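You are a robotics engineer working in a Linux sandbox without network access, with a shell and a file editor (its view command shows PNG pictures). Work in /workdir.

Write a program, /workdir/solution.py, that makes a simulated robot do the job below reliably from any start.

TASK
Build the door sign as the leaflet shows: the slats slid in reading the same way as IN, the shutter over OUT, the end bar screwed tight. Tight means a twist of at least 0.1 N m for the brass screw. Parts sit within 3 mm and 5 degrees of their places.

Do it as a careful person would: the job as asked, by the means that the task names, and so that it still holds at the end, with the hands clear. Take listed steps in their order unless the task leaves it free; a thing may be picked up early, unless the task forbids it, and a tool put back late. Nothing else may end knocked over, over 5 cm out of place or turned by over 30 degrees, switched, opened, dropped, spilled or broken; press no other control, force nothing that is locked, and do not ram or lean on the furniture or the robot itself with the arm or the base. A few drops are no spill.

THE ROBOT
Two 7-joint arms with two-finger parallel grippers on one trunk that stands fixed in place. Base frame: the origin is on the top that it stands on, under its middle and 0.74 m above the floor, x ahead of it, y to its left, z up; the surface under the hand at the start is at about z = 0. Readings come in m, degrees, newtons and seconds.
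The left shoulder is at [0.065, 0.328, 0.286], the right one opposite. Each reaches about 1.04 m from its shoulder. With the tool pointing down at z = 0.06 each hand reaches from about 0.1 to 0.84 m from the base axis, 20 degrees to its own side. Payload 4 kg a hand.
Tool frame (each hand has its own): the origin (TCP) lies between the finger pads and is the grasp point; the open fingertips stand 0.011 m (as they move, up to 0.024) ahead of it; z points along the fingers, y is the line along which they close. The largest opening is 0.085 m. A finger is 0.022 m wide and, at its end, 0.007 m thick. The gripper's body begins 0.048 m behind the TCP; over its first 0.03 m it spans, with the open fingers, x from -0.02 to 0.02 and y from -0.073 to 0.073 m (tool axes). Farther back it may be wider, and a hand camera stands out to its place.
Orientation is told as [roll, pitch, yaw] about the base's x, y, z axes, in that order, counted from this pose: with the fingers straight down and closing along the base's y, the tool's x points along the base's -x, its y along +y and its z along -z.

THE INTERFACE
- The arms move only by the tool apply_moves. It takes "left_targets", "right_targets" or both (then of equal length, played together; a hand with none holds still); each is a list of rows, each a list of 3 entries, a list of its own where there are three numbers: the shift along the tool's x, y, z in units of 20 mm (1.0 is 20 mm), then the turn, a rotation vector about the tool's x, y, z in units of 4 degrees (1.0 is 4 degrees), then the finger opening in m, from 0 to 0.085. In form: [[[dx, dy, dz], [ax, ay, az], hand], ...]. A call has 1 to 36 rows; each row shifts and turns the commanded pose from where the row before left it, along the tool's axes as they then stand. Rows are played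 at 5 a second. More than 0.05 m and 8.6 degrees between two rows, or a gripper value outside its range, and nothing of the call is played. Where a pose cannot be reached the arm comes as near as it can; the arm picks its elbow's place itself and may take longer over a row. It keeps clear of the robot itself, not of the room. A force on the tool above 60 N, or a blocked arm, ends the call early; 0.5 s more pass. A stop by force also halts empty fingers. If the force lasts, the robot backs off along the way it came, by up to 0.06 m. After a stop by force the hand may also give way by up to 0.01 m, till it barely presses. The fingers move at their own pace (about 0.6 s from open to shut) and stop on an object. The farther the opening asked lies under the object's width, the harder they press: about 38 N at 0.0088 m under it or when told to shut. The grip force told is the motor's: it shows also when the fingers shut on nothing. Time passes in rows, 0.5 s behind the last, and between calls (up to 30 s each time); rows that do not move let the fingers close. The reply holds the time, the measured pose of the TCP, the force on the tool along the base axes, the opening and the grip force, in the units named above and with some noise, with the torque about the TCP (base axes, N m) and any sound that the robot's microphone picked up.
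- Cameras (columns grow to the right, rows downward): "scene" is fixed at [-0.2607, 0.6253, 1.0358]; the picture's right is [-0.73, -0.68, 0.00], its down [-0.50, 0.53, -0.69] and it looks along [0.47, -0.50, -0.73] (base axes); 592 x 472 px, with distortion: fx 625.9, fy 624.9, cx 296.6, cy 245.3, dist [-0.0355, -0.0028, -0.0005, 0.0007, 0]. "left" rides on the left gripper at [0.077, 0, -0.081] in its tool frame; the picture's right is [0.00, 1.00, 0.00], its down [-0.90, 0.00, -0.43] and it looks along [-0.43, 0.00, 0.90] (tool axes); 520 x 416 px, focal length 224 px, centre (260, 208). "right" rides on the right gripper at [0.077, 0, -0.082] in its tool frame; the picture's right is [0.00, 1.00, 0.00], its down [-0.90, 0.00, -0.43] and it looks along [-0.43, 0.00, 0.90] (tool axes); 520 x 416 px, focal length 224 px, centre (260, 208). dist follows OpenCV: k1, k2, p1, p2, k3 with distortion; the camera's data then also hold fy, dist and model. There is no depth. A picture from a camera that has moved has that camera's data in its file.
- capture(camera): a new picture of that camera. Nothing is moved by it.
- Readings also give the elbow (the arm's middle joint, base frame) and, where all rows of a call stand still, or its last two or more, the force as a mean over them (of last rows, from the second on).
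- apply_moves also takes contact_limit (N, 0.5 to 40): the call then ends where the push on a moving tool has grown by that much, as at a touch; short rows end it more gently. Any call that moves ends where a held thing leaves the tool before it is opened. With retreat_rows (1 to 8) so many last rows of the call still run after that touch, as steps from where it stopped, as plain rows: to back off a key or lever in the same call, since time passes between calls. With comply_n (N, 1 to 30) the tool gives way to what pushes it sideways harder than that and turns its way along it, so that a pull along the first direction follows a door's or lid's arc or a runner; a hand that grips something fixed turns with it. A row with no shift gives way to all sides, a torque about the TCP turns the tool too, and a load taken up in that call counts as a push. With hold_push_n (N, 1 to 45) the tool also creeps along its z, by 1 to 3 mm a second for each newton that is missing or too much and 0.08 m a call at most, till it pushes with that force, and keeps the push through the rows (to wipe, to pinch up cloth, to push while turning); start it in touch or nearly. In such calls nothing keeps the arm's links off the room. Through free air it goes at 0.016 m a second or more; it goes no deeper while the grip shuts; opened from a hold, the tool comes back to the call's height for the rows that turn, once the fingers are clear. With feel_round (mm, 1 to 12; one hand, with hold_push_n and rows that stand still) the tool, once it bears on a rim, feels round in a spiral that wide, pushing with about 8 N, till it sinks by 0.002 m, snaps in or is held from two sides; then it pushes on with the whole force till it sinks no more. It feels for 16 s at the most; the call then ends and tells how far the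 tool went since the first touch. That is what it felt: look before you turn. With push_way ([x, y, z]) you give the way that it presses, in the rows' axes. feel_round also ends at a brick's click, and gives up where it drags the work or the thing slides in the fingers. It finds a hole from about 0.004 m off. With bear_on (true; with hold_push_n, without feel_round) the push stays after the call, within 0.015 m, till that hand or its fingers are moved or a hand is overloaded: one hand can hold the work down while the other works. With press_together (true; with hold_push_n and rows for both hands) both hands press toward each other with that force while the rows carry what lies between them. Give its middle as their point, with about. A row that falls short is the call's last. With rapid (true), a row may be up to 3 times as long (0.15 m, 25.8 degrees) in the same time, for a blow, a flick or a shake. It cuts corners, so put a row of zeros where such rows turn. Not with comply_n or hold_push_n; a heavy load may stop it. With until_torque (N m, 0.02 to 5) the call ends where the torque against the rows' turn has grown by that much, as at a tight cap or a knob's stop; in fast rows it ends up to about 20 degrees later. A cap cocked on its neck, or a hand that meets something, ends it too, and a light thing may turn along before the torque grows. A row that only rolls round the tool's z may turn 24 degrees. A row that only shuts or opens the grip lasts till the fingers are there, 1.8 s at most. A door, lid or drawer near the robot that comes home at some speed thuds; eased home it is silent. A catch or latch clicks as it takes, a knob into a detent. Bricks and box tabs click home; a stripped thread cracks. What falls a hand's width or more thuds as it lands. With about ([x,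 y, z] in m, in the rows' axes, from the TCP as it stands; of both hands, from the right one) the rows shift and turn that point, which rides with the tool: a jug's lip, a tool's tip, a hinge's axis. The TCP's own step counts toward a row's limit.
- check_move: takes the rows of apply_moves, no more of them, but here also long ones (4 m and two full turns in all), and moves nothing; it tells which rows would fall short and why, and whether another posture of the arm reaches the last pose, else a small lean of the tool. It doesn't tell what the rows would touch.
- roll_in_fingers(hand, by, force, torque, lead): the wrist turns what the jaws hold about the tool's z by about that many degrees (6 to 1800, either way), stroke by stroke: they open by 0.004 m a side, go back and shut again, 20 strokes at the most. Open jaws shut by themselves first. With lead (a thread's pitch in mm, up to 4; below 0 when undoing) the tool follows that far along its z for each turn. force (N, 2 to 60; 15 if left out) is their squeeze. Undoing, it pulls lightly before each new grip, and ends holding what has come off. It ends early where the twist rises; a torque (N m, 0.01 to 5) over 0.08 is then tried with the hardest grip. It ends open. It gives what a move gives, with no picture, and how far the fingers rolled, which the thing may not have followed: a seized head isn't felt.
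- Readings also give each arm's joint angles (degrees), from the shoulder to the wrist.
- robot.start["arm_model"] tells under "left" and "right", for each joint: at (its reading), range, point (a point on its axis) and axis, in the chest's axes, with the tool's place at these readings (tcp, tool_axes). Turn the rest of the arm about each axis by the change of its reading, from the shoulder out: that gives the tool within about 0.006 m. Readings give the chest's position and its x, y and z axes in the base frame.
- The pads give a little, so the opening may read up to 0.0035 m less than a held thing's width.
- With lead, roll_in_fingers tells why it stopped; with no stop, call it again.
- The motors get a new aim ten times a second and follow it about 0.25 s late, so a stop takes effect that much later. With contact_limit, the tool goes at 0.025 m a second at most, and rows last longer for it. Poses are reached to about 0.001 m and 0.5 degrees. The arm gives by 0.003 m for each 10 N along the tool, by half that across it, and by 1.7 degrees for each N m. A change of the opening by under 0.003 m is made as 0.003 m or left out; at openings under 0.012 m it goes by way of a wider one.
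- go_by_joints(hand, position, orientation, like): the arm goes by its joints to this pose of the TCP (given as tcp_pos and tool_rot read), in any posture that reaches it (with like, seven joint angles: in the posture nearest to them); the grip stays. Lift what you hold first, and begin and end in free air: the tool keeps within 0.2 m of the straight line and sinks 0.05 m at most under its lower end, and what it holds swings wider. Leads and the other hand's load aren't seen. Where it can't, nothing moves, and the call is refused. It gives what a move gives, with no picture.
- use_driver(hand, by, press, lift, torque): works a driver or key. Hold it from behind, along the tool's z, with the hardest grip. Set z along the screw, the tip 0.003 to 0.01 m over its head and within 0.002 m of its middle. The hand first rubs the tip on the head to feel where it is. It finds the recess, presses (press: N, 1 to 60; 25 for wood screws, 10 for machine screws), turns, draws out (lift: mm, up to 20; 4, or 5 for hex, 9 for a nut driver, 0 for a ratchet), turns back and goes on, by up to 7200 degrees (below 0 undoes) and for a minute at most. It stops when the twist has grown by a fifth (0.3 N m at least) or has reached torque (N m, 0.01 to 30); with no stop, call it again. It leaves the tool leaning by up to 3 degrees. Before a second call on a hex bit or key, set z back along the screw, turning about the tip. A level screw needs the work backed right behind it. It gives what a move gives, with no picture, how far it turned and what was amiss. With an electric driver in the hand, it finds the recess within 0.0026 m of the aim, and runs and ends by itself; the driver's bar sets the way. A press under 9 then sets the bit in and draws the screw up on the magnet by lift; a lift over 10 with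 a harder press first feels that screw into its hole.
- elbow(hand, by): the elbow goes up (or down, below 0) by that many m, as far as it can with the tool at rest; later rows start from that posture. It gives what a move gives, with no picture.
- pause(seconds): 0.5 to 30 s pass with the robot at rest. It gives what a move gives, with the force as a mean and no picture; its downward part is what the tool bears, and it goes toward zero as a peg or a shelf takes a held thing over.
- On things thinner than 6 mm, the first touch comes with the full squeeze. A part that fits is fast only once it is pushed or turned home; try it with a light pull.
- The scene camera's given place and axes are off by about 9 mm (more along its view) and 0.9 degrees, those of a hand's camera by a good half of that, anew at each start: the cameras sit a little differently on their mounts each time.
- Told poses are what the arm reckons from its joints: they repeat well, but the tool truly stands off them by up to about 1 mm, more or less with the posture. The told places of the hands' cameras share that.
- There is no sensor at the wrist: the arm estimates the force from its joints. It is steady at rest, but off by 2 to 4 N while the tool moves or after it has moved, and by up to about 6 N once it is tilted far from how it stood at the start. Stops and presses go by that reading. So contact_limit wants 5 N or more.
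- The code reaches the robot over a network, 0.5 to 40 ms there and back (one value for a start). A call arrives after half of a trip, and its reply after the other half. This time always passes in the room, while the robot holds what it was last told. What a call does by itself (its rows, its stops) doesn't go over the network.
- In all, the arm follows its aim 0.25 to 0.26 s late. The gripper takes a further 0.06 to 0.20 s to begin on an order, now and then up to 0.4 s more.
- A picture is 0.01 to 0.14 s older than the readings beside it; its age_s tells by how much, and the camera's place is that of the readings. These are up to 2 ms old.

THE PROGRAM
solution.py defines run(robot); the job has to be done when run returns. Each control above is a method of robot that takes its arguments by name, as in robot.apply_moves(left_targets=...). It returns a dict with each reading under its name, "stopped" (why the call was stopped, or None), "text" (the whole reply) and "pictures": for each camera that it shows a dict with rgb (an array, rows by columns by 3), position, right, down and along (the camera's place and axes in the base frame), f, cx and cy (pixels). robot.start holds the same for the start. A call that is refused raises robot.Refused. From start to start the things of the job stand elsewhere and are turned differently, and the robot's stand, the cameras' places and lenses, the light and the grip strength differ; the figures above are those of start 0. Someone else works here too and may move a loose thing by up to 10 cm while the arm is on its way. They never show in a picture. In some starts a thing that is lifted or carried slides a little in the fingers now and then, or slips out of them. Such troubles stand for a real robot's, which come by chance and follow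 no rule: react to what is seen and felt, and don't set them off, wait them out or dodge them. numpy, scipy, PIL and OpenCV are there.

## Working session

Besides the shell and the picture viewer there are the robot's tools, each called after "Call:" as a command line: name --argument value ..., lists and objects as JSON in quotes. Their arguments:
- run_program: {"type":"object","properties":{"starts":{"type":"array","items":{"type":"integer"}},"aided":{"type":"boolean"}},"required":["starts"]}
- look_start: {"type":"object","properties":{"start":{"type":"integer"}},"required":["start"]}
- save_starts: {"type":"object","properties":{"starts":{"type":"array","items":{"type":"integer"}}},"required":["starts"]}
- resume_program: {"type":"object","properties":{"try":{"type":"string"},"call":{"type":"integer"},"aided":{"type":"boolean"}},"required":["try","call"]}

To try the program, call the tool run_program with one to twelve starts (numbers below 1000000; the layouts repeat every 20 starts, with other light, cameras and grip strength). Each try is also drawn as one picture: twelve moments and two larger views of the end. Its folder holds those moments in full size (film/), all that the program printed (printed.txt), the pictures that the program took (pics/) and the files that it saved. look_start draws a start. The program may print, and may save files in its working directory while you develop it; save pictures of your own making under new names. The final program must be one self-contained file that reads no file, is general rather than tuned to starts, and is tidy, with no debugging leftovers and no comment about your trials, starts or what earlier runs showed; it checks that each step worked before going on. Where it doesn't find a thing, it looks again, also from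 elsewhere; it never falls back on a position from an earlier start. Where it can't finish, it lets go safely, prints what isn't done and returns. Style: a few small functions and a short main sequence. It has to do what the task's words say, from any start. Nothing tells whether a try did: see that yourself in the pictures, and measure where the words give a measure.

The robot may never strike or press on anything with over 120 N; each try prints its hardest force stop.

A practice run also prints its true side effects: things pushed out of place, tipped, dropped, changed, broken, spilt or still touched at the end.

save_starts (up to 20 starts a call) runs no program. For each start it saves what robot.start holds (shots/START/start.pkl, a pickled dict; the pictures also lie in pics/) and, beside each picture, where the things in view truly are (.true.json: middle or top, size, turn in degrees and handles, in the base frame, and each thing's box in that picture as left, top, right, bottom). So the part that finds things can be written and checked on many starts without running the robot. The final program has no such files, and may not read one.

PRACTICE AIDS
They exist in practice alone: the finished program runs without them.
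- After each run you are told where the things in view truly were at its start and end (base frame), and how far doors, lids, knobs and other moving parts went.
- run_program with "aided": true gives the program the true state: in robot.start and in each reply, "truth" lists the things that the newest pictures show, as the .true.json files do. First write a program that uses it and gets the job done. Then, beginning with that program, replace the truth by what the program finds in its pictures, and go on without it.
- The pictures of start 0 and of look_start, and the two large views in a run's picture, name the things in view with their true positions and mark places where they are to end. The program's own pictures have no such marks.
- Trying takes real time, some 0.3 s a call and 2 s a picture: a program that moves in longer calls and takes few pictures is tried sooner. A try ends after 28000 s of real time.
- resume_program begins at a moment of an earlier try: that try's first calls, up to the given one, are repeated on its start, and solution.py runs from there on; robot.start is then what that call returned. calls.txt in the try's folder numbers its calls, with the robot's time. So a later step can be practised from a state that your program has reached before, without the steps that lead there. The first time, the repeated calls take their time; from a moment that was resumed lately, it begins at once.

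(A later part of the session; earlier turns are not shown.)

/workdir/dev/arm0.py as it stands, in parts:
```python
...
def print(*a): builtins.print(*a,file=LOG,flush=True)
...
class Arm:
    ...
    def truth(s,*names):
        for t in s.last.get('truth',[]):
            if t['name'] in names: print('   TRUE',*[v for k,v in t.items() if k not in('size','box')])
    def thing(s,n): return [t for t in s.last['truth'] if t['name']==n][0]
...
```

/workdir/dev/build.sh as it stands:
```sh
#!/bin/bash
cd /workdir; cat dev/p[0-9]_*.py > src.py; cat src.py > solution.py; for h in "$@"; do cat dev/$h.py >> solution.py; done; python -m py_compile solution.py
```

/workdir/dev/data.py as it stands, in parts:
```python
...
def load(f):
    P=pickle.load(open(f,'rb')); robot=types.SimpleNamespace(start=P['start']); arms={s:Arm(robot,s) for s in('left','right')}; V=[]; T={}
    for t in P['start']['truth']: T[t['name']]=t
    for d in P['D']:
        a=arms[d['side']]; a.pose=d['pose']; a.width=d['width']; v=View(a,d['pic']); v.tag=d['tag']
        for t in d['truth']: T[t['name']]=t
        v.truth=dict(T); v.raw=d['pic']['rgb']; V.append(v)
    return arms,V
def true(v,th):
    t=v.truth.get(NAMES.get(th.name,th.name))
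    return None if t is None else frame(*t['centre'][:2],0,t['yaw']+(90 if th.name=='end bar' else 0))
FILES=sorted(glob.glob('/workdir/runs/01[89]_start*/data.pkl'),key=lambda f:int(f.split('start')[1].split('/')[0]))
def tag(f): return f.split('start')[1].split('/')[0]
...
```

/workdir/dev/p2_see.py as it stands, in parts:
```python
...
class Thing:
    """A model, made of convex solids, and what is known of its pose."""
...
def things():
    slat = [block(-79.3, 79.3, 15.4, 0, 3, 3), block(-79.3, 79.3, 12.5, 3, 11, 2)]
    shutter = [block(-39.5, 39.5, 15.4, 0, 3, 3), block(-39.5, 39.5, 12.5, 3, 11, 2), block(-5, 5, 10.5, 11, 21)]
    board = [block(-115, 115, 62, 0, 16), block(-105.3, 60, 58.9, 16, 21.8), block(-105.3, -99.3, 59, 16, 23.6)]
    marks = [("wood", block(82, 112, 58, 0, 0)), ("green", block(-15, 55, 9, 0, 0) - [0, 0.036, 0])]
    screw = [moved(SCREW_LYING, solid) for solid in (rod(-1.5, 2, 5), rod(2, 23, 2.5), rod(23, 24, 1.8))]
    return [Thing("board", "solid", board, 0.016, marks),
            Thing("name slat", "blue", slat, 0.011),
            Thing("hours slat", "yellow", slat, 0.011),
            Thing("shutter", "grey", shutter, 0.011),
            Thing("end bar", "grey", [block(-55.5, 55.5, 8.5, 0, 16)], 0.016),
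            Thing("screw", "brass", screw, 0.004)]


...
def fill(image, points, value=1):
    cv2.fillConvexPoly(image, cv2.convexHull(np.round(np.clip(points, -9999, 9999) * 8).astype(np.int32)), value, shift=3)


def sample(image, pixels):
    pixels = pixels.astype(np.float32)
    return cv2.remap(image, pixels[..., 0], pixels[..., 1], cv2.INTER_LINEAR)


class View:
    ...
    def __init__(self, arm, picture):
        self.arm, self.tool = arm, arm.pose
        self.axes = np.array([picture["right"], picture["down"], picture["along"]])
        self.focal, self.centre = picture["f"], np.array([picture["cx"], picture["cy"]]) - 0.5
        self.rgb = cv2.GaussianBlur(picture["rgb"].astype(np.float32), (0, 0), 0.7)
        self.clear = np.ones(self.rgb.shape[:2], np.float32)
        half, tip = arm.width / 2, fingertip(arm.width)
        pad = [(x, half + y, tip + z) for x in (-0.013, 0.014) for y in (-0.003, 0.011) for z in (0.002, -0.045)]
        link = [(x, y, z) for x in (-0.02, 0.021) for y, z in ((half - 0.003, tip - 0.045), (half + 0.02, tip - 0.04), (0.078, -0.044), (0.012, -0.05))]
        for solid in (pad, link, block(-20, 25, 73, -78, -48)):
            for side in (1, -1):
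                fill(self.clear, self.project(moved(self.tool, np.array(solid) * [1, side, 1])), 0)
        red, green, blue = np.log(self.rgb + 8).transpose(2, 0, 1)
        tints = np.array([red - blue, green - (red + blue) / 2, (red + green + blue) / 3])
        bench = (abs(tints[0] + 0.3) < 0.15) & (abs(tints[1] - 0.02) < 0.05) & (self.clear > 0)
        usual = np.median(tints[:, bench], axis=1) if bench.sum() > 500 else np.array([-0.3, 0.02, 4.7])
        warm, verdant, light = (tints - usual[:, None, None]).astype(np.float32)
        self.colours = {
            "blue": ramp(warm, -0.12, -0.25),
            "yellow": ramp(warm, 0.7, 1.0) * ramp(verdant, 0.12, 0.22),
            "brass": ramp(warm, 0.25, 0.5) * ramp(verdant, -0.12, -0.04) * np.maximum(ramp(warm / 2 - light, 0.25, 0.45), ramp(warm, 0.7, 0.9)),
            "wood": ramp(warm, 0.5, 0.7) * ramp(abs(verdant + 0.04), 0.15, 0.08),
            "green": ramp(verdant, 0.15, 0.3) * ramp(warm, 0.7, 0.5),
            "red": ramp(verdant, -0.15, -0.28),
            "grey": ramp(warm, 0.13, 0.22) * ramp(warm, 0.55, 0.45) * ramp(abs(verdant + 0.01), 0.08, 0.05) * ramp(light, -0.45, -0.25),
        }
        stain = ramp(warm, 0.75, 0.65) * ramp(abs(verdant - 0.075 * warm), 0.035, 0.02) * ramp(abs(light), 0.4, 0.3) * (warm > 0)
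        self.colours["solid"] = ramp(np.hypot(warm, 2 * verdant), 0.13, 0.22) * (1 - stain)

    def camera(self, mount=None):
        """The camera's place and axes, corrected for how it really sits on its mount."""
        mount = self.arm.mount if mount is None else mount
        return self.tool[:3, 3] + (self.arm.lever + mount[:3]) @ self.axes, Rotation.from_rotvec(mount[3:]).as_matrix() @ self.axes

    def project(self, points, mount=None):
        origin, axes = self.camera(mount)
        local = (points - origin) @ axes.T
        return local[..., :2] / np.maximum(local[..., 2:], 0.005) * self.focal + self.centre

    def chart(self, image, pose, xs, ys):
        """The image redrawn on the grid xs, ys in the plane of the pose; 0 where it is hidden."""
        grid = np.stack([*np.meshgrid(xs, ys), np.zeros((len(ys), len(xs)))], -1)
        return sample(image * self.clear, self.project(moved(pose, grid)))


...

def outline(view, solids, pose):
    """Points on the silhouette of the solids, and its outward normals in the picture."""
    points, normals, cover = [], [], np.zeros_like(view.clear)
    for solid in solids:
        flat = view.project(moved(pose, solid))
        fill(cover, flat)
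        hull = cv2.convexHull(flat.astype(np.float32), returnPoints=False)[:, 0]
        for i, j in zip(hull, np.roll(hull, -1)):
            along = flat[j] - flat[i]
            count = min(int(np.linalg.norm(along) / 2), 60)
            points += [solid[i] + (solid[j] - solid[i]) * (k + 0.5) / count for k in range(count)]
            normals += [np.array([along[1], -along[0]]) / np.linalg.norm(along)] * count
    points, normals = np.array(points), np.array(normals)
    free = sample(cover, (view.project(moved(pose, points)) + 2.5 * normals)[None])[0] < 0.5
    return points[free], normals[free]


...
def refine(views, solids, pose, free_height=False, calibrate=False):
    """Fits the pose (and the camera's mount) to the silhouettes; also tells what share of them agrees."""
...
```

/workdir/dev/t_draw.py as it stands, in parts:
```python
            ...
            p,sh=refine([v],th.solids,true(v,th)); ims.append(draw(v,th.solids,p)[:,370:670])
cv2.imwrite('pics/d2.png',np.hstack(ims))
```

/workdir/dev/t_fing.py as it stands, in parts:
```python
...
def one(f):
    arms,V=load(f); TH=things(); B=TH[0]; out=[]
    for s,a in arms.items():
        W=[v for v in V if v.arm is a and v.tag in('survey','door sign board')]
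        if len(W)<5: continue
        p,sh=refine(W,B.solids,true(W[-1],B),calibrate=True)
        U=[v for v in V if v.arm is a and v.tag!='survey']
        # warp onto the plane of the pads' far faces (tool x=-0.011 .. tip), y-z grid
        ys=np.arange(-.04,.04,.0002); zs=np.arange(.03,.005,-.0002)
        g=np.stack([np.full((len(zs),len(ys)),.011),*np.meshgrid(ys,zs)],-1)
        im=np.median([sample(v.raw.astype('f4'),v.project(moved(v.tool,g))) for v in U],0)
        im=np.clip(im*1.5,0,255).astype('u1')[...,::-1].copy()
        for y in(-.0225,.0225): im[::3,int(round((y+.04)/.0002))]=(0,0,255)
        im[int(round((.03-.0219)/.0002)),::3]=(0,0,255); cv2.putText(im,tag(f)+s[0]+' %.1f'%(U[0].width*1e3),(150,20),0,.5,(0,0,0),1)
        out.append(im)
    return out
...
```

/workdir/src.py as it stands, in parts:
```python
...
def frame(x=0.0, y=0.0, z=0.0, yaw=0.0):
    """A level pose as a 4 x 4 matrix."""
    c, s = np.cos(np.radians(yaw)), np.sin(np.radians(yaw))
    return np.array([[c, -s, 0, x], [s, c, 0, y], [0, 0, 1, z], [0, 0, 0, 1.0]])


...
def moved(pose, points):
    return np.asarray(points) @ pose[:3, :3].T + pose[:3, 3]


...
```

View /workdir/pics/d1.png

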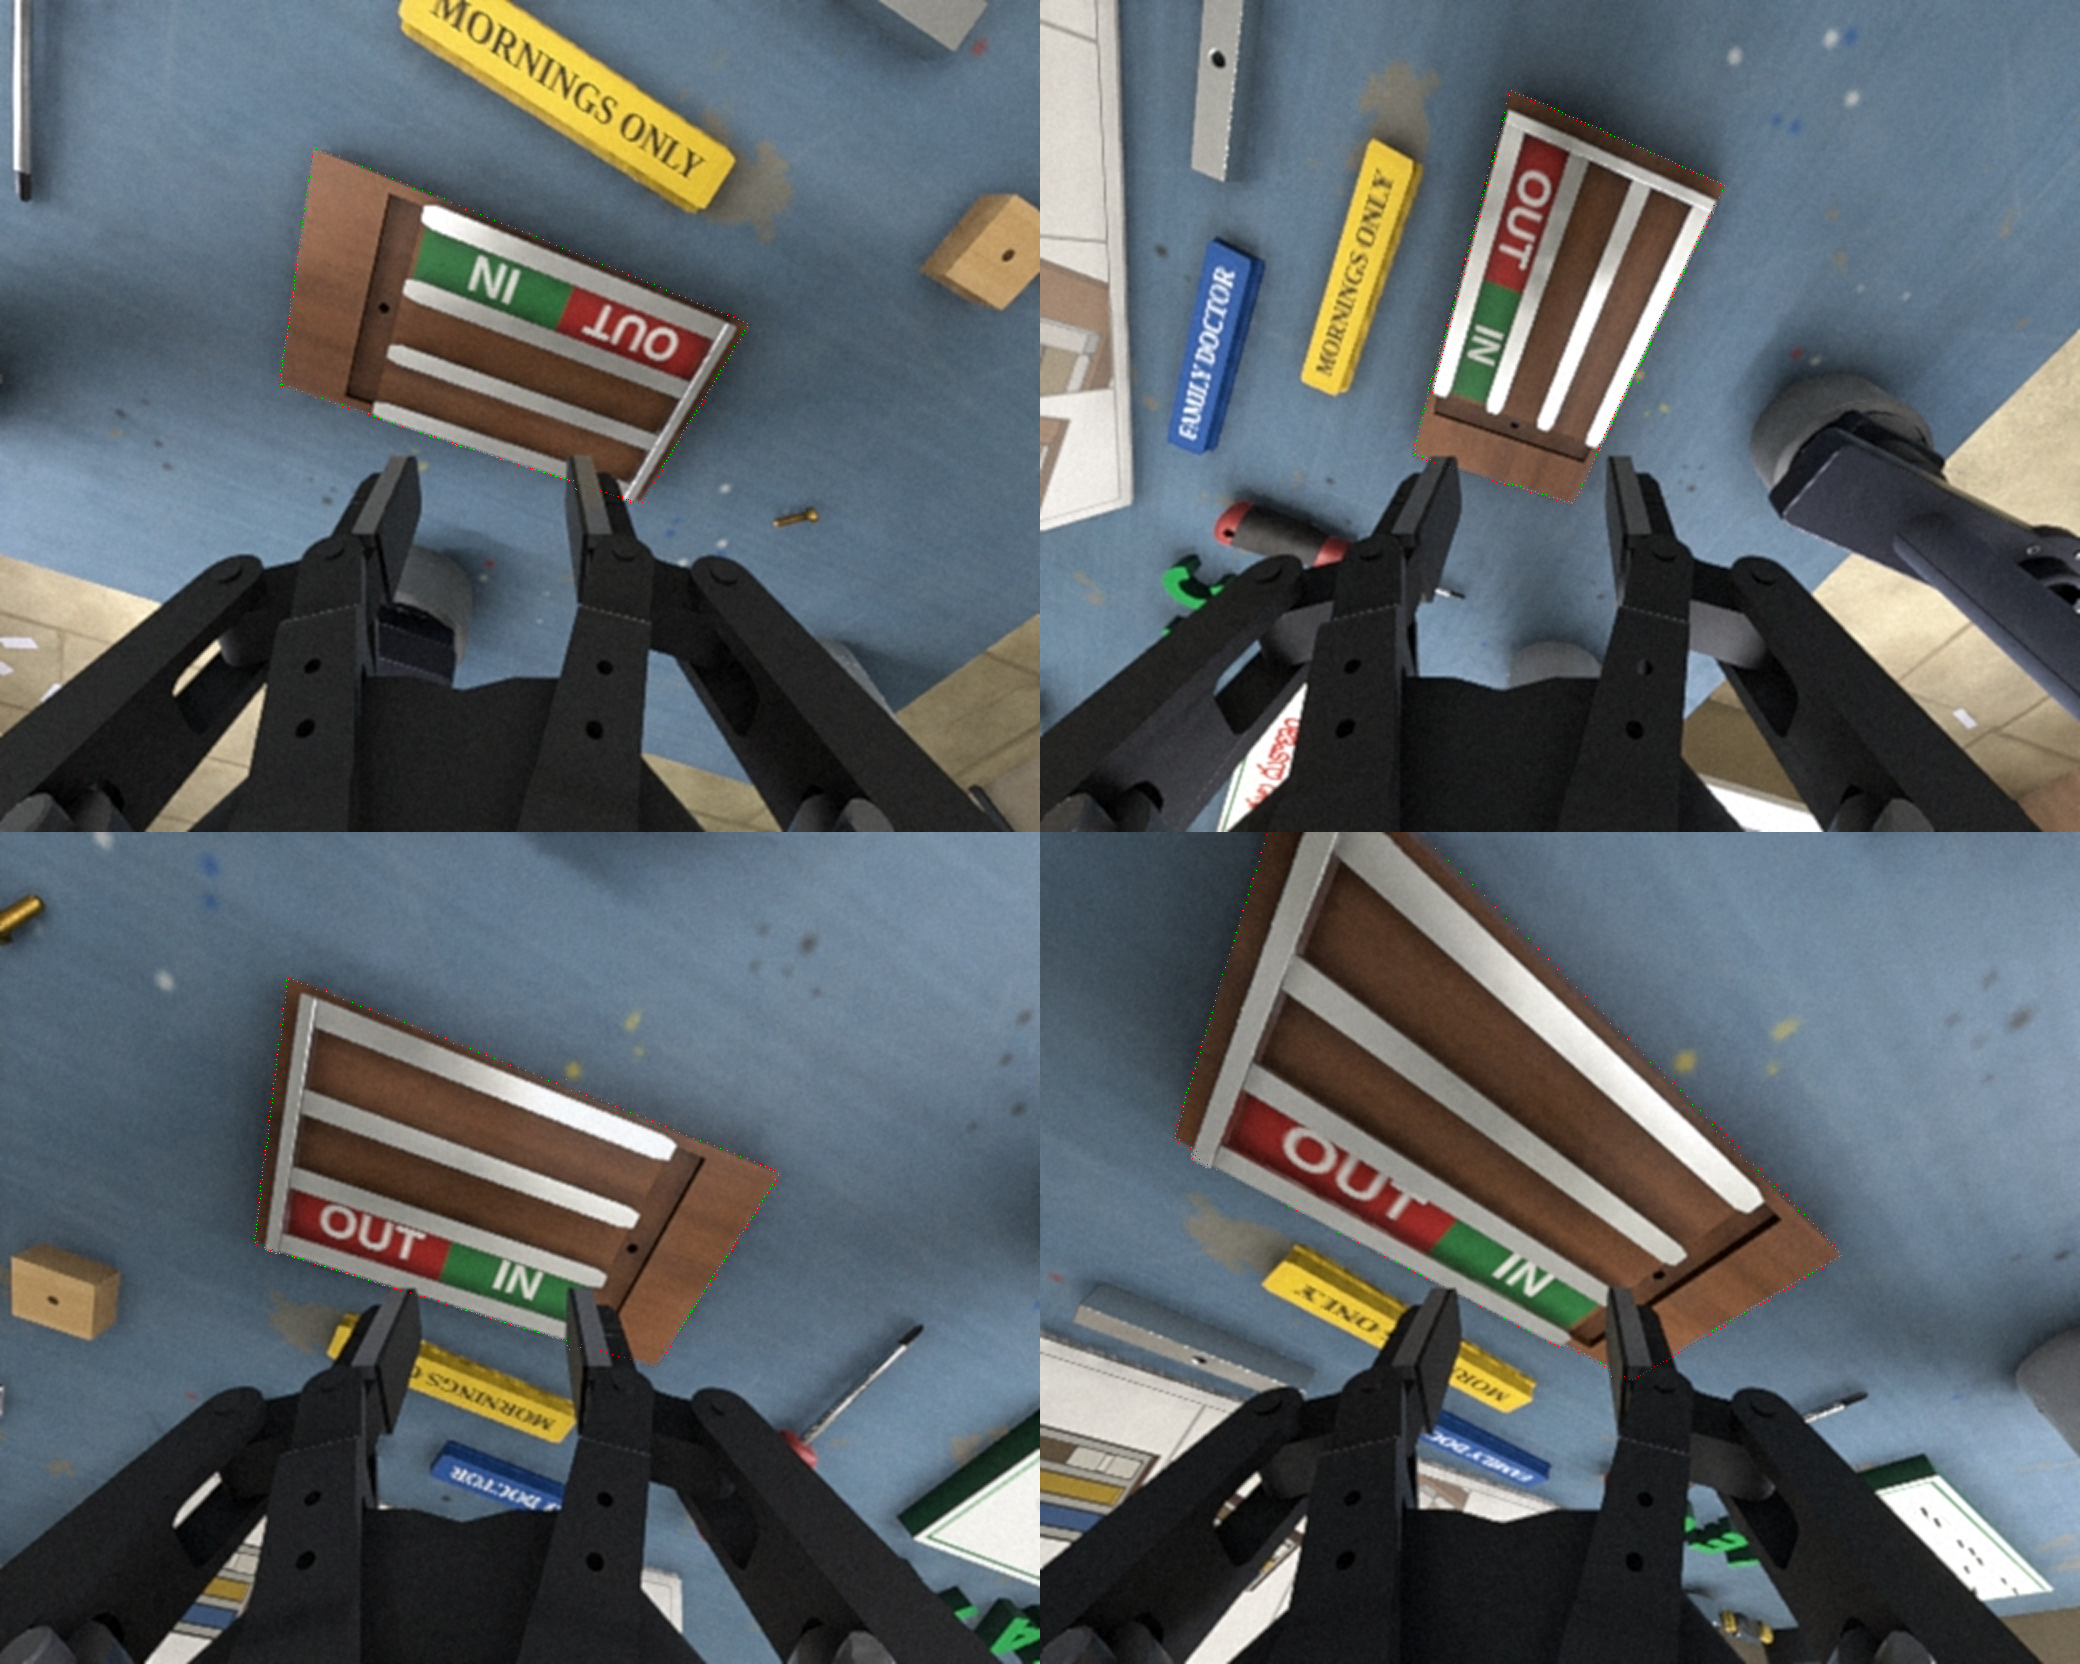

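```bash
cd /workdir; sed -i "s/+' %.1f'%(U\[0\].width\*1e3)//" dev/t_fing.py; rm pics/d1.png; python dev/t_fing.py 2>&1 | tail -3; ls pics/d1.png
```

```text
pics/d1.png
```

View /workdir/pics/d1.png

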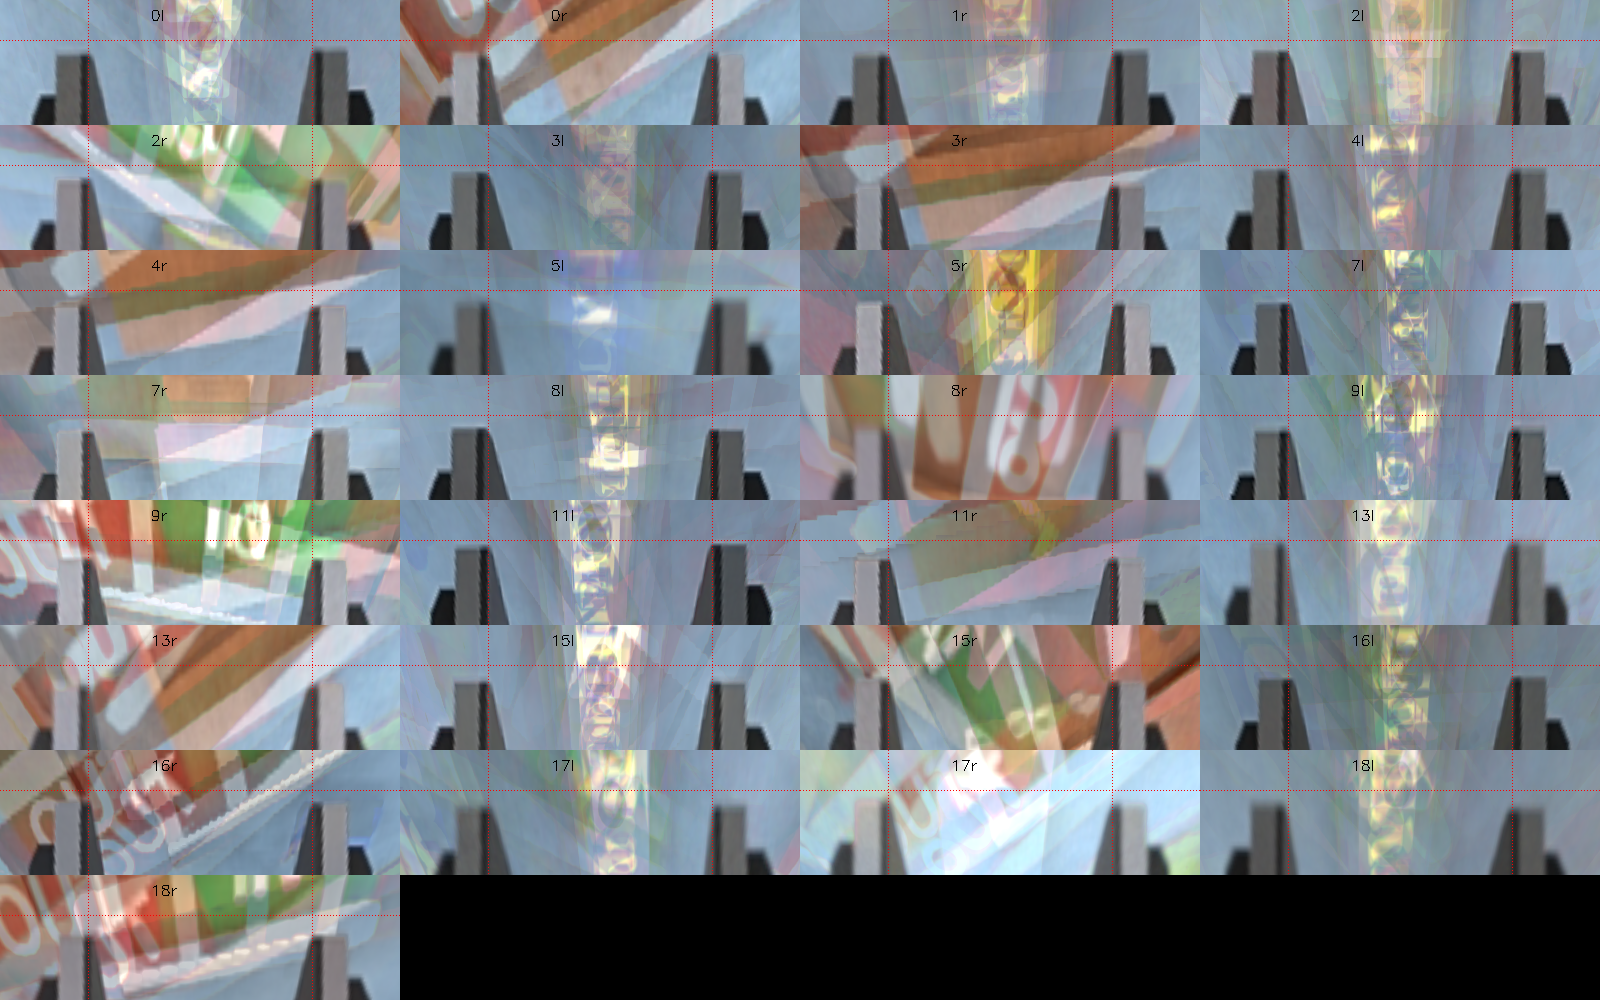

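```bash
cd /workdir
python - <<'E'
s=open('dev/p2_see.py').read()
a=s.index("    def chart(self"); b=s.index("def outline(")
s=s[:a].rstrip()+'''


def chart(views, colour, pose, xs, ys):
    """A colour's plan on the grid xs, ys in the plane of the pose; near views count most, unseen is 0."""
    grid = moved(pose, np.stack([*np.meshgrid(xs, ys), np.zeros((len(ys), len(xs)))], -1))
    total, weights = 0.0, 1e-6
    for view in views:
        pixels = view.project(grid)
        weight = sample(view.clear, pixels) / ((grid - view.camera()[0]) ** 2).sum(-1) ** 2
        total, weights = total + weight * sample(view.colours[colour], pixels), weights + weight
    return (total / weights).astype(np.float32)


def search(views, thing, centre, radius, level=0.0):
    """The best matches of the thing's plan view within the radius, as (score, pose)."""
    step = np.clip(radius / 120, 0.0008, 0.002) * (2 if thing.marks else 1)
    size = int((np.hypot(*np.maximum(thing.high, -thing.low)[:2]) + 0.014) / step)
    ticks = np.arange(-int(radius / step) - size, int(radius / step) + size + 1) * step
    colours = ["solid", thing.colour] + [colour for colour, _ in thing.marks]
    layers = [chart(views, colour, frame(*centre, level + thing.top), ticks, ticks) for colour in colours]
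    if thing.text:
        layers[1] = cv2.morphologyEx(layers[1], cv2.MORPH_CLOSE, np.ones((int(0.008 / step),) * 2))
    layers[0] = np.maximum(layers[1], 0.7 * layers[0] * (level == 0))
    scores = []
    for yaw in range(0, 360, 6):
        template = np.zeros((len(layers), 2 * size + 1, 2 * size + 1), np.float32)
        for layer, solids in zip(template[1:], [thing.solids] + [[mark] for _, mark in thing.marks]):
            for points in solids:
                fill(layer, moved(frame(yaw=yaw), points)[:, :2] / step + size)
        gap = cv2.distanceTransform((1 - template[1]).astype(np.uint8), cv2.DIST_L2, 3) * step
        template[0] = (gap > 0.003) & (gap < 0.012)
        template /= template.sum((1, 2), keepdims=True) * (len(layers) - 1)
        template[0] *= -1
        scores.append(cv2.matchTemplate(np.dstack(layers), np.dstack(template), cv2.TM_CCORR))
    best, yaws, found = np.max(scores, 0), 6 * np.argmax(scores, 0), []
    for _ in range(6):
        row, column = np.unravel_index(best.argmax(), best.shape)
        found.append((best[row, column], frame(*(centre + ticks[[column + size, row + size]]), level, yaws[row, column])))
        cv2.circle(best, (int(column), int(row)), int(0.03 / step), -1, -1)
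    return found


def reading(views, slat, pose):
    """How much better the slat's words match as the pose has them than upside down."""
    font, letters = cv2.FONT_HERSHEY_TRIPLEX, np.zeros((120, 800), np.uint8)
    cv2.putText(letters, slat.text, (20, 90), font, 2, 255, 5)
    x, y, width, height = cv2.boundingRect(letters)
    letters = cv2.resize(letters[y:y + height, x:x + width], (280, 28), interpolation=cv2.INTER_AREA)
    letters = cv2.GaussianBlur(letters.astype(np.float32), (0, 0), 2)
    ink = chart(views, "light", pose @ frame(z=slat.top), np.arange(-152, 153) / 2000, np.arange(20, -21, -1) / 2000)
    ink *= 1 if slat.colour == "blue" else -1
    upright, inverted = (cv2.matchTemplate(image, letters, cv2.TM_CCOEFF_NORMED).max() for image in (ink, ink[::-1, ::-1]))
    return upright - inverted


def hole(view, pose):
    """The middle of the black hole near the pose's origin, in the pose's frame, or None."""
    ticks = np.arange(-0.008, 0.008, 0.0002)
    light = chart([view], "light", pose, ticks, ticks[abs(ticks) < 0.006])
    rows, columns = np.nonzero(np.exp(light - np.percentile(light, 60)) < 0.5)
    return np.array([ticks[columns].mean(), ticks[abs(ticks) < 0.006][rows].mean()]) if 300 < len(rows) < 1200 else None


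'''+s[b:]
s=s.replace('''            "blue": ramp''','''            "light": light,
            "blue": ramp''')
s=s.replace('''Thing("name slat", "blue", slat, 0.011)''','''Thing("name slat", "blue", slat, 0.011, text="FAMILY DOCTOR")''').replace('''Thing("hours slat", "yellow", slat, 0.011)''','''Thing("hours slat", "yellow", slat, 0.011, text="MORNINGS ONLY")''')
open('dev/p2_see.py','w').write(s)
E
dev/build.sh
cat >> dev/data.py <<'E'
def calibrated(f):
    import os
    arms,V=load(f); B=things()[0]; c=f.replace('data.pkl','mount.pkl')
    if not os.path.exists(c):
        for s,a in arms.items():
            W=[v for v in V if v.arm is a and v.tag in('survey','door sign board')]
            if len(W)>4: refine(W,B.solids,true(W[-1],B),calibrate=True)
        pickle.dump({s:a.mount for s,a in arms.items()},open(c,'wb'))
    for s,m in pickle.load(open(c,'rb')).items(): arms[s].mount=m
    return arms,V
from multiprocessing import Pool
cv2.setNumThreads(1)
np.set_printoptions(suppress=True,precision=1,linewidth=200)
def each(one):
    with Pool(2) as p:
        for l in p.imap(one,FILES): print(l,flush=True)
E
cat > dev/t_search.py <<'E'
import sys; sys.path.insert(0,'/workdir/dev')
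from data import *
def one(f):
    arms,V=calibrated(f); S=[v for v in V if v.tag in('survey','door sign board')]; t0=time.time(); out=[]; TH=things()
    ctr=true(S[5],TH[0])[:2,3]
    for th in TH:
        T=true(S[5],th)
        c=[(sc,np.linalg.norm(p[:2,3]-T[:2,3]),p) for sc,p in search(S,th,ctr,.55)]
        ok=[x for x in c if x[1]<.02][:1]; bad=[x for x in c if x[1]>.07][:1]
        def d(x):
            near=min(S[5].truth.values(),key=lambda t:np.linalg.norm(np.array(t['centre'][:2])-x[2][:2,3]))
            return '%.2f'%x[0]+('' if x[1]<.02 else ' %s%d'%(near['name'][:7],1000*np.linalg.norm(np.array(near['centre'][:2])-x[2][:2,3])))
        out.append('%s %s/%s'%(th.name[:2],*[d(l[0]) if l else 'none' for l in (ok,bad)]))
        if th.text: out[-1]+=' R%.2f'%reading(S,th,T)+''.join(',%.2f'%reading([v],th,true(v,th)) for v in V if v.tag==th.name)
    return tag(f)+' '+' | '.join(out)+' %.0fs'%(time.time()-t0)
each(one)
E
timeout 550 python dev/t_search.py
```

```text
0 bo 0.89/0.43 door si71 | na 0.58/0.17 name sl91 R0.16,0.19,0.22 | ho 0.74/0.24 brass s78 R0.24,0.37,0.42 | sh 0.82/0.53 shutter643 | en 0.88/0.56 shutter636 | sc 0.64/0.66 cross s433 24s
1 bo 0.88/0.44 door si70 | na 0.66/0.23 name sl94 R0.17,0.17,0.20 | ho 0.86/0.30 hours s89 R0.13,-0.02,-0.15 | sh 0.76/0.70 name sl252 | en 0.87/0.53 shutter17 | sc none/0.67 brass s313 24s
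2 bo 0.87/none | na 0.57/0.18 name sl91 R0.12,0.18,0.21 | ho 0.79/0.27 hours s93 R0.13,0.01,-0.06 | sh 0.85/0.53 brass s588 | en 0.86/0.54 brass s444 | sc 0.87/0.67 brass s321 23s
3 bo 0.87/none | na 0.52/0.18 name sl92 R0.12,0.20,0.23 | ho 0.73/0.24 hours s93 R0.14,-0.00,-0.14 | sh 0.69/0.53 end bar13 | en 0.89/0.57 cross s488 | sc 0.56/0.70 insulat151 26s
4 bo 0.86/0.41 door si72 | na 0.59/0.21 name sl89 R0.12,0.19,0.24 | ho 0.75/0.26 hours s90 R0.21,0.01,-0.13 | sh 0.87/0.54 screw h296 | en 0.89/0.55 cross s477 | sc 0.69/0.59 hours s75 22s
5 bo 0.89/none | na 0.39/0.13 name sl94 R0.19,0.21,0.21 | ho 0.71/0.23 hours s96 R0.24,0.04,0.04 | sh 0.73/0.51 mug6 | en 0.78/0.55 door si326 | sc 0.82/0.59 hours s76 23s
7 bo 0.91/none | na 0.59/0.21 hours s49 R0.20,0.21,0.19 | ho 0.71/0.22 name sl60 R0.19,0.09,-0.01 | sh 0.83/0.53 end bar408 | en 0.82/0.55 cross s508 | sc 0.72/0.61 cross s433 22s
8 bo 0.89/none | na 0.46/0.14 hours s84 R0.17,0.19,0.14 | ho 0.72/0.25 hours s91 R0.14,0.06,-0.06 | sh 0.83/0.56 end bar15 | en 0.96/0.57 cross s507 | sc 0.61/0.67 cross s517 23s
9 bo 0.89/none | na 0.43/0.20 brass s60 R0.14,0.20,0.07 | ho 0.70/0.23 brass s64 R0.18,0.09,-0.01 | sh 0.86/0.56 name sl100 | en 0.84/0.57 shutter546 | sc 0.72/0.50 name sl71 25s
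11 bo 0.90/none | na 0.57/0.18 name sl88 R0.19,0.22,0.21 | ho 0.75/0.25 hours s92 R0.17,-0.00,-0.12 | sh 0.84/0.57 mug127 | en 0.91/0.71 insulat154 | sc 0.76/0.60 insulat102 24s
13 bo 0.88/0.41 door si71 | na 0.56/0.22 name sl91 R0.14,0.16,0.10 | ho 0.79/0.21 end bar68 R0.15,0.01,-0.15 | sh 0.83/0.67 screw h304 | en 0.81/0.57 screw h246 | sc 0.69/0.60 end bar74 25s
15 bo 0.88/none | na 0.55/0.21 name sl89 R0.16,0.18,0.21 | ho 0.73/0.24 hours s89 R0.14,0.06,-0.09 | sh 0.88/0.55 mug177 | en 0.87/0.56 end bar549 | sc 0.83/0.64 insulat127 26s
16 bo 0.88/none | na 0.39/0.21 name sl100 R0.19,0.23,0.07 | ho 0.73/0.20 hours s93 R0.14,-0.02,-0.18 | sh 0.93/0.58 screw h322 | en 0.92/0.54 shutter545 | sc 0.81/0.69 screw h361 20s
17 bo 0.85/none | na 0.45/none R0.16,0.17,0.21 | ho 0.73/0.24 name sl73 R0.03,0.01,-0.11 | sh 0.84/0.53 brass s561 | en 0.83/0.55 cross s572 | sc 0.72/0.71 cross s511 22s
18 bo 0.87/0.41 door si70 | na 0.55/0.20 name sl92 R0.14,0.19,0.16 | ho 0.73/0.25 hours s94 R0.12,-0.07,-0.18 | sh 0.87/0.68 insulat140 | en 0.81/0.56 insulat151 | sc 0.60/0.59 hours s74 19s
```

```bash
cd /workdir; cat > dev/t_fp.py <<'E'
import sys; sys.path.insert(0,'/workdir/dev')
from data import *
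def rgbchart(S,pose,t):
    for v in S:
        for i in range(3): v.colours[i]=v.rgb[...,2-i].copy()
    return np.dstack([chart(S,i,pose,t,t) for i in range(3)])
def one(f):
    arms,V=calibrated(f); S=[v for v in V if v.tag in('survey','door sign board')]; TH=things(); th=TH[5]
    ctr=true(S[5],TH[0])[:2,3]; T=true(S[5],th); ims=[]
    for sc,p in [(0,T)]+search(S,th,ctr,.55):
        im=rgbchart(S,frame(*p[:2,3],.004),np.arange(-48,48)/1000).astype('u1'); cv2.putText(im,'%.2f'%sc if sc else tag(f),(2,12),0,.45,(0,0,255) if np.linalg.norm(p[:2,3]-T[:2,3])>.02 else (0,255,0),1); ims.append(im)
    ink=[[chart([v],"light",refine([v],th.solids,true(v,th))[0]@frame(z=.011),np.arange(-160,161)/2000,np.arange(24,-25,-1)/2000) for v in V if v.tag==th.name][0] for th in TH[1:3]]
    return np.vstack(ims),ink
with Pool(2) as p: R=p.map(one,FILES)
cv2.imwrite('pics/d1.png',np.hstack([r[0] for r in R]))
ink=np.array([r[1] for r in R]); np.save('dev/ink.npy',ink); m=np.median(ink-np.median(ink,(2,3),keepdims=True),0)
cv2.imwrite('pics/d2.png',cv2.resize(np.vstack([cv2.normalize(x,None,0,255,cv2.NORM_MINMAX) for x in m]).astype('u1'),None,fx=3,fy=3))
E
python dev/t_fp.py
```

```text
(no output)
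```

View /workdir/pics/d1.png

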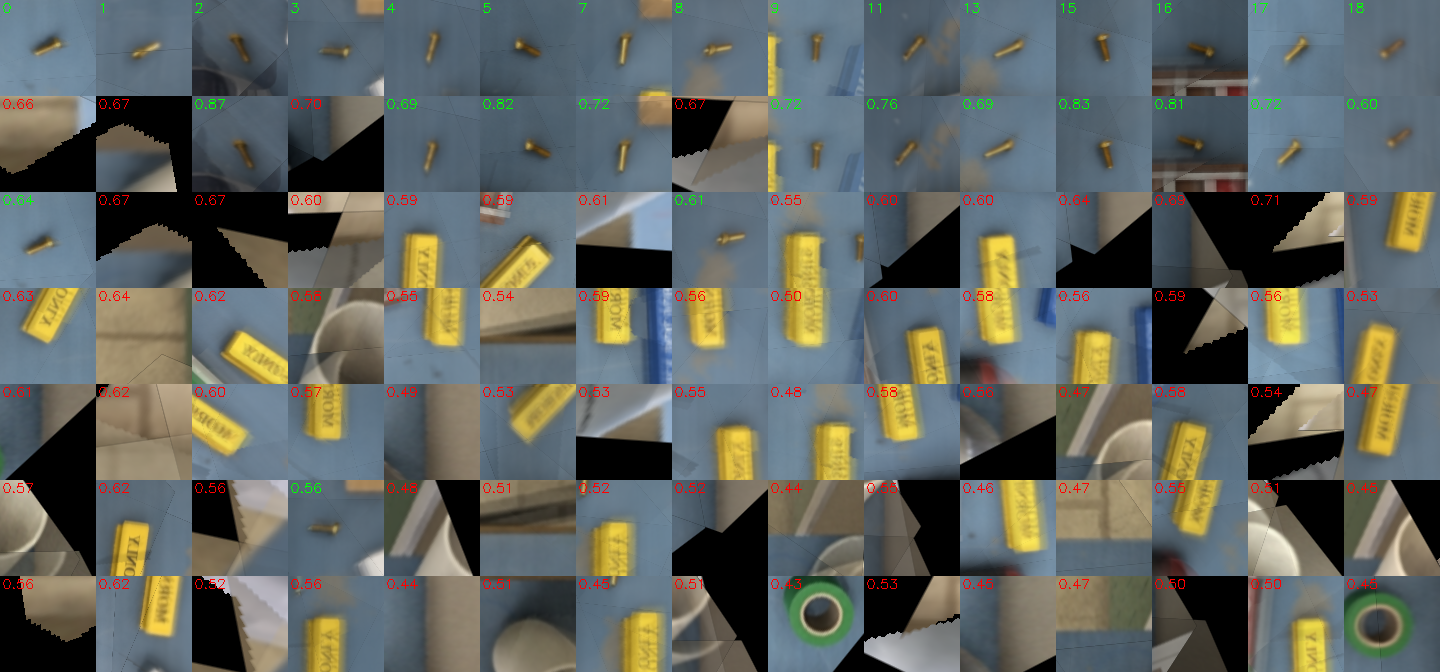

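View /workdir/pics/d2.png

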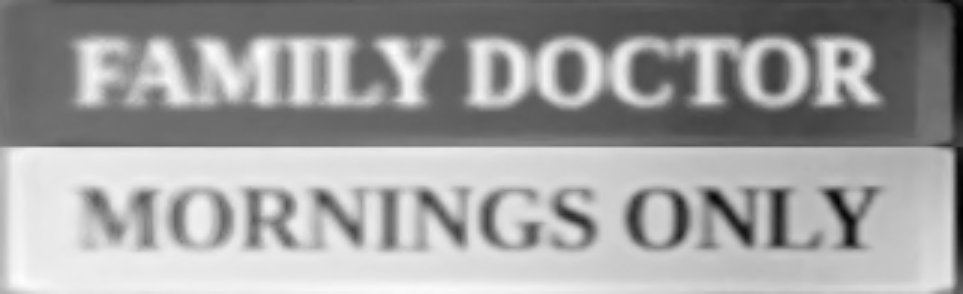

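```bash
cd /workdir; python - <<'E'
s=open('dev/p2_see.py').read()
a=s.index("def search("); b=s.index("def reading(")
s=s[:a]+'''def search(views, thing, centre, radius, level=0.0):
    """The best matches of the thing's plan view within the radius, as (score, pose)."""
    step = np.clip(radius / 120, 0.0008, 0.002) * (2 if thing.marks else 1)
    size = int((np.hypot(*np.maximum(thing.high, -thing.low)[:2]) + 0.014) / step)
    ticks = np.arange(-int(radius / step) - size, int(radius / step) + size + 1) * step
    parts = [(thing.colour, thing.solids)] + [(colour, [mark]) for colour, mark in thing.marks]
    bench, *layers = [chart(views, colour, frame(*centre, level + thing.top), ticks, ticks) for colour, _ in [("bench", 0)] + parts]
    if thing.text:
        layers[0] = cv2.morphologyEx(layers[0], cv2.MORPH_CLOSE, np.ones((int(0.008 / step) * 2 + 1,) * 2))
    around = np.minimum(1 - layers[0], 1 if level else bench)
    scores = []
    for yaw in range(0, 360, 6):
        masks = np.zeros((len(parts), 2 * size + 1, 2 * size + 1), np.float32)
        for mask, (_, solids) in zip(masks, parts):
            for points in solids:
                fill(mask, moved(frame(yaw=yaw), points)[:, :2] / step + size)
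        gap = cv2.distanceTransform((1 - masks[0]).astype(np.uint8), cv2.DIST_L2, 3) * step
        ring = ((gap > 0.004) & (gap < 0.013)).astype(np.float32)
        apart, *inside = [cv2.matchTemplate(layer, mask / mask.sum(), cv2.TM_CCORR) for layer, mask in zip([around] + layers, [ring, *masks])]
        scores.append(np.mean(inside, 0) * apart**2)
    best, yaws, found = np.max(scores, 0), 6 * np.argmax(scores, 0), []
    for _ in range(4):
        row, column = np.unravel_index(best.argmax(), best.shape)
        found.append((best[row, column], frame(*(centre + ticks[[column + size, row + size]]), level, yaws[row, column])))
        cv2.circle(best, (int(column), int(row)), int(0.03 / step), -1, -1)
    return found


'''+s[b:]
s=s.replace("(280, 28)","(268, 23)").replace("(0, 0), 2)","(0, 0), 1.5)")
s=s.replace('''* (1 - stain)
''','''* (1 - stain)
        self.colours["bench"] = 1 - self.colours["solid"]
''')
open('dev/p2_see.py','w').write(s)
E
dev/build.sh; timeout 550 python dev/t_search.py
```

```text
0 bo 0.89/0.34 door si76 | na 0.75/none R0.37,0.29,0.28 | ho 0.66/none R0.20,0.27,0.31 | sh 0.77/0.51 end bar16 | en 0.86/0.47 shutter11 | sc 0.64/0.45 hours s75 12s
1 bo 0.88/0.31 door si72 | na 0.82/none R0.32,0.31,0.31 | ho 0.87/none R0.09,-0.04,-0.13 | sh 0.62/0.53 end bar12 | en 0.85/0.42 shutter17 | sc 0.59/0.58 brass s250 9s
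2 bo 0.85/none | na 0.62/none R0.38,0.29,0.28 | ho 0.75/none R0.22,-0.06,-0.12 | sh 0.77/0.50 end bar108 | en 0.78/0.40 shutter15 | sc 0.85/0.43 hours s75 9s
3 bo 0.87/0.33 door si73 | na 0.65/none R0.29,0.26,0.23 | ho 0.67/none R0.02,-0.06,-0.11 | sh 0.61/0.53 end bar14 | en 0.90/none | sc 0.57/0.38 hours s77 12s
4 bo 0.84/0.32 door si72 | na 0.70/none R0.38,0.27,0.26 | ho 0.71/none R0.20,-0.07,-0.14 | sh 0.85/0.51 end bar18 | en 0.89/0.49 shutter5 | sc 0.70/0.41 hours s75 10s
5 bo 0.90/none | na 0.57/none R0.34,0.31,0.31 | ho 0.64/none R0.26,-0.03,-0.05 | sh 0.62/0.45 end bar13 | en 0.67/0.36 shutter3 | sc 0.82/0.44 mug46 13s
7 bo 0.91/0.33 door si75 | na 0.68/none R0.35,0.28,0.25 | ho 0.60/none R0.13,0.01,-0.07 | sh 0.79/0.46 end bar10 | en 0.81/0.44 shutter4 | sc 0.72/0.40 name sl44 10s
8 bo 0.87/0.31 door si72 | na 0.63/none R0.36,0.27,0.22 | ho 0.63/none R0.14,-0.01,-0.13 | sh 0.79/0.54 end bar15 | en 0.95/0.44 shutter13 | sc 0.59/0.39 hours s76 13s
9 bo 0.88/0.33 door si72 | na 0.49/none R0.29,0.26,0.18 | ho 0.59/none R0.10,0.00,-0.06 | sh 0.82/0.50 end bar15 | en 0.83/0.46 shutter7 | sc 0.72/0.34 shutter224 9s
11 bo 0.90/none | na 0.64/none R0.34,0.27,0.23 | ho 0.71/none R0.15,-0.06,-0.14 | sh 0.82/0.50 end bar14 | en 0.91/0.48 shutter11 | sc 0.73/0.42 hours s76 10s
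13 bo 0.87/0.33 door si73 | na 0.68/none R0.25,0.29,0.20 | ho 0.79/none R0.08,-0.07,-0.14 | sh 0.78/0.50 end bar17 | en 0.72/0.39 shutter8 | sc 0.67/0.43 hours s75 10s
15 bo 0.88/none | na 0.65/none R0.38,0.27,0.29 | ho 0.63/none R0.16,-0.00,-0.13 | sh 0.85/0.49 end bar13 | en 0.87/0.47 cross s262 | sc 0.83/0.48 mug212 9s
16 bo 0.86/none | na 0.43/none R0.39,0.25,0.11 | ho 0.67/none R0.08,-0.08,-0.15 | sh 0.92/0.49 end bar17 | en 0.92/0.41 shutter14 | sc 0.75/0.38 hours s78 10s
17 bo 0.84/none | na 0.56/none R0.27,0.32,0.32 | ho 0.69/none R0.07,-0.10,-0.18 | sh 0.77/0.51 end bar15 | en 0.83/0.43 shutter5 | sc 0.70/0.35 name sl63 10s
18 bo 0.85/0.31 door si76 | na 0.70/none R0.35,0.33,0.27 | ho 0.70/none R0.17,-0.07,-0.18 | sh 0.82/0.53 end bar16 | en 0.79/0.48 shutter3 | sc 0.60/0.40 hours s77 10s
```

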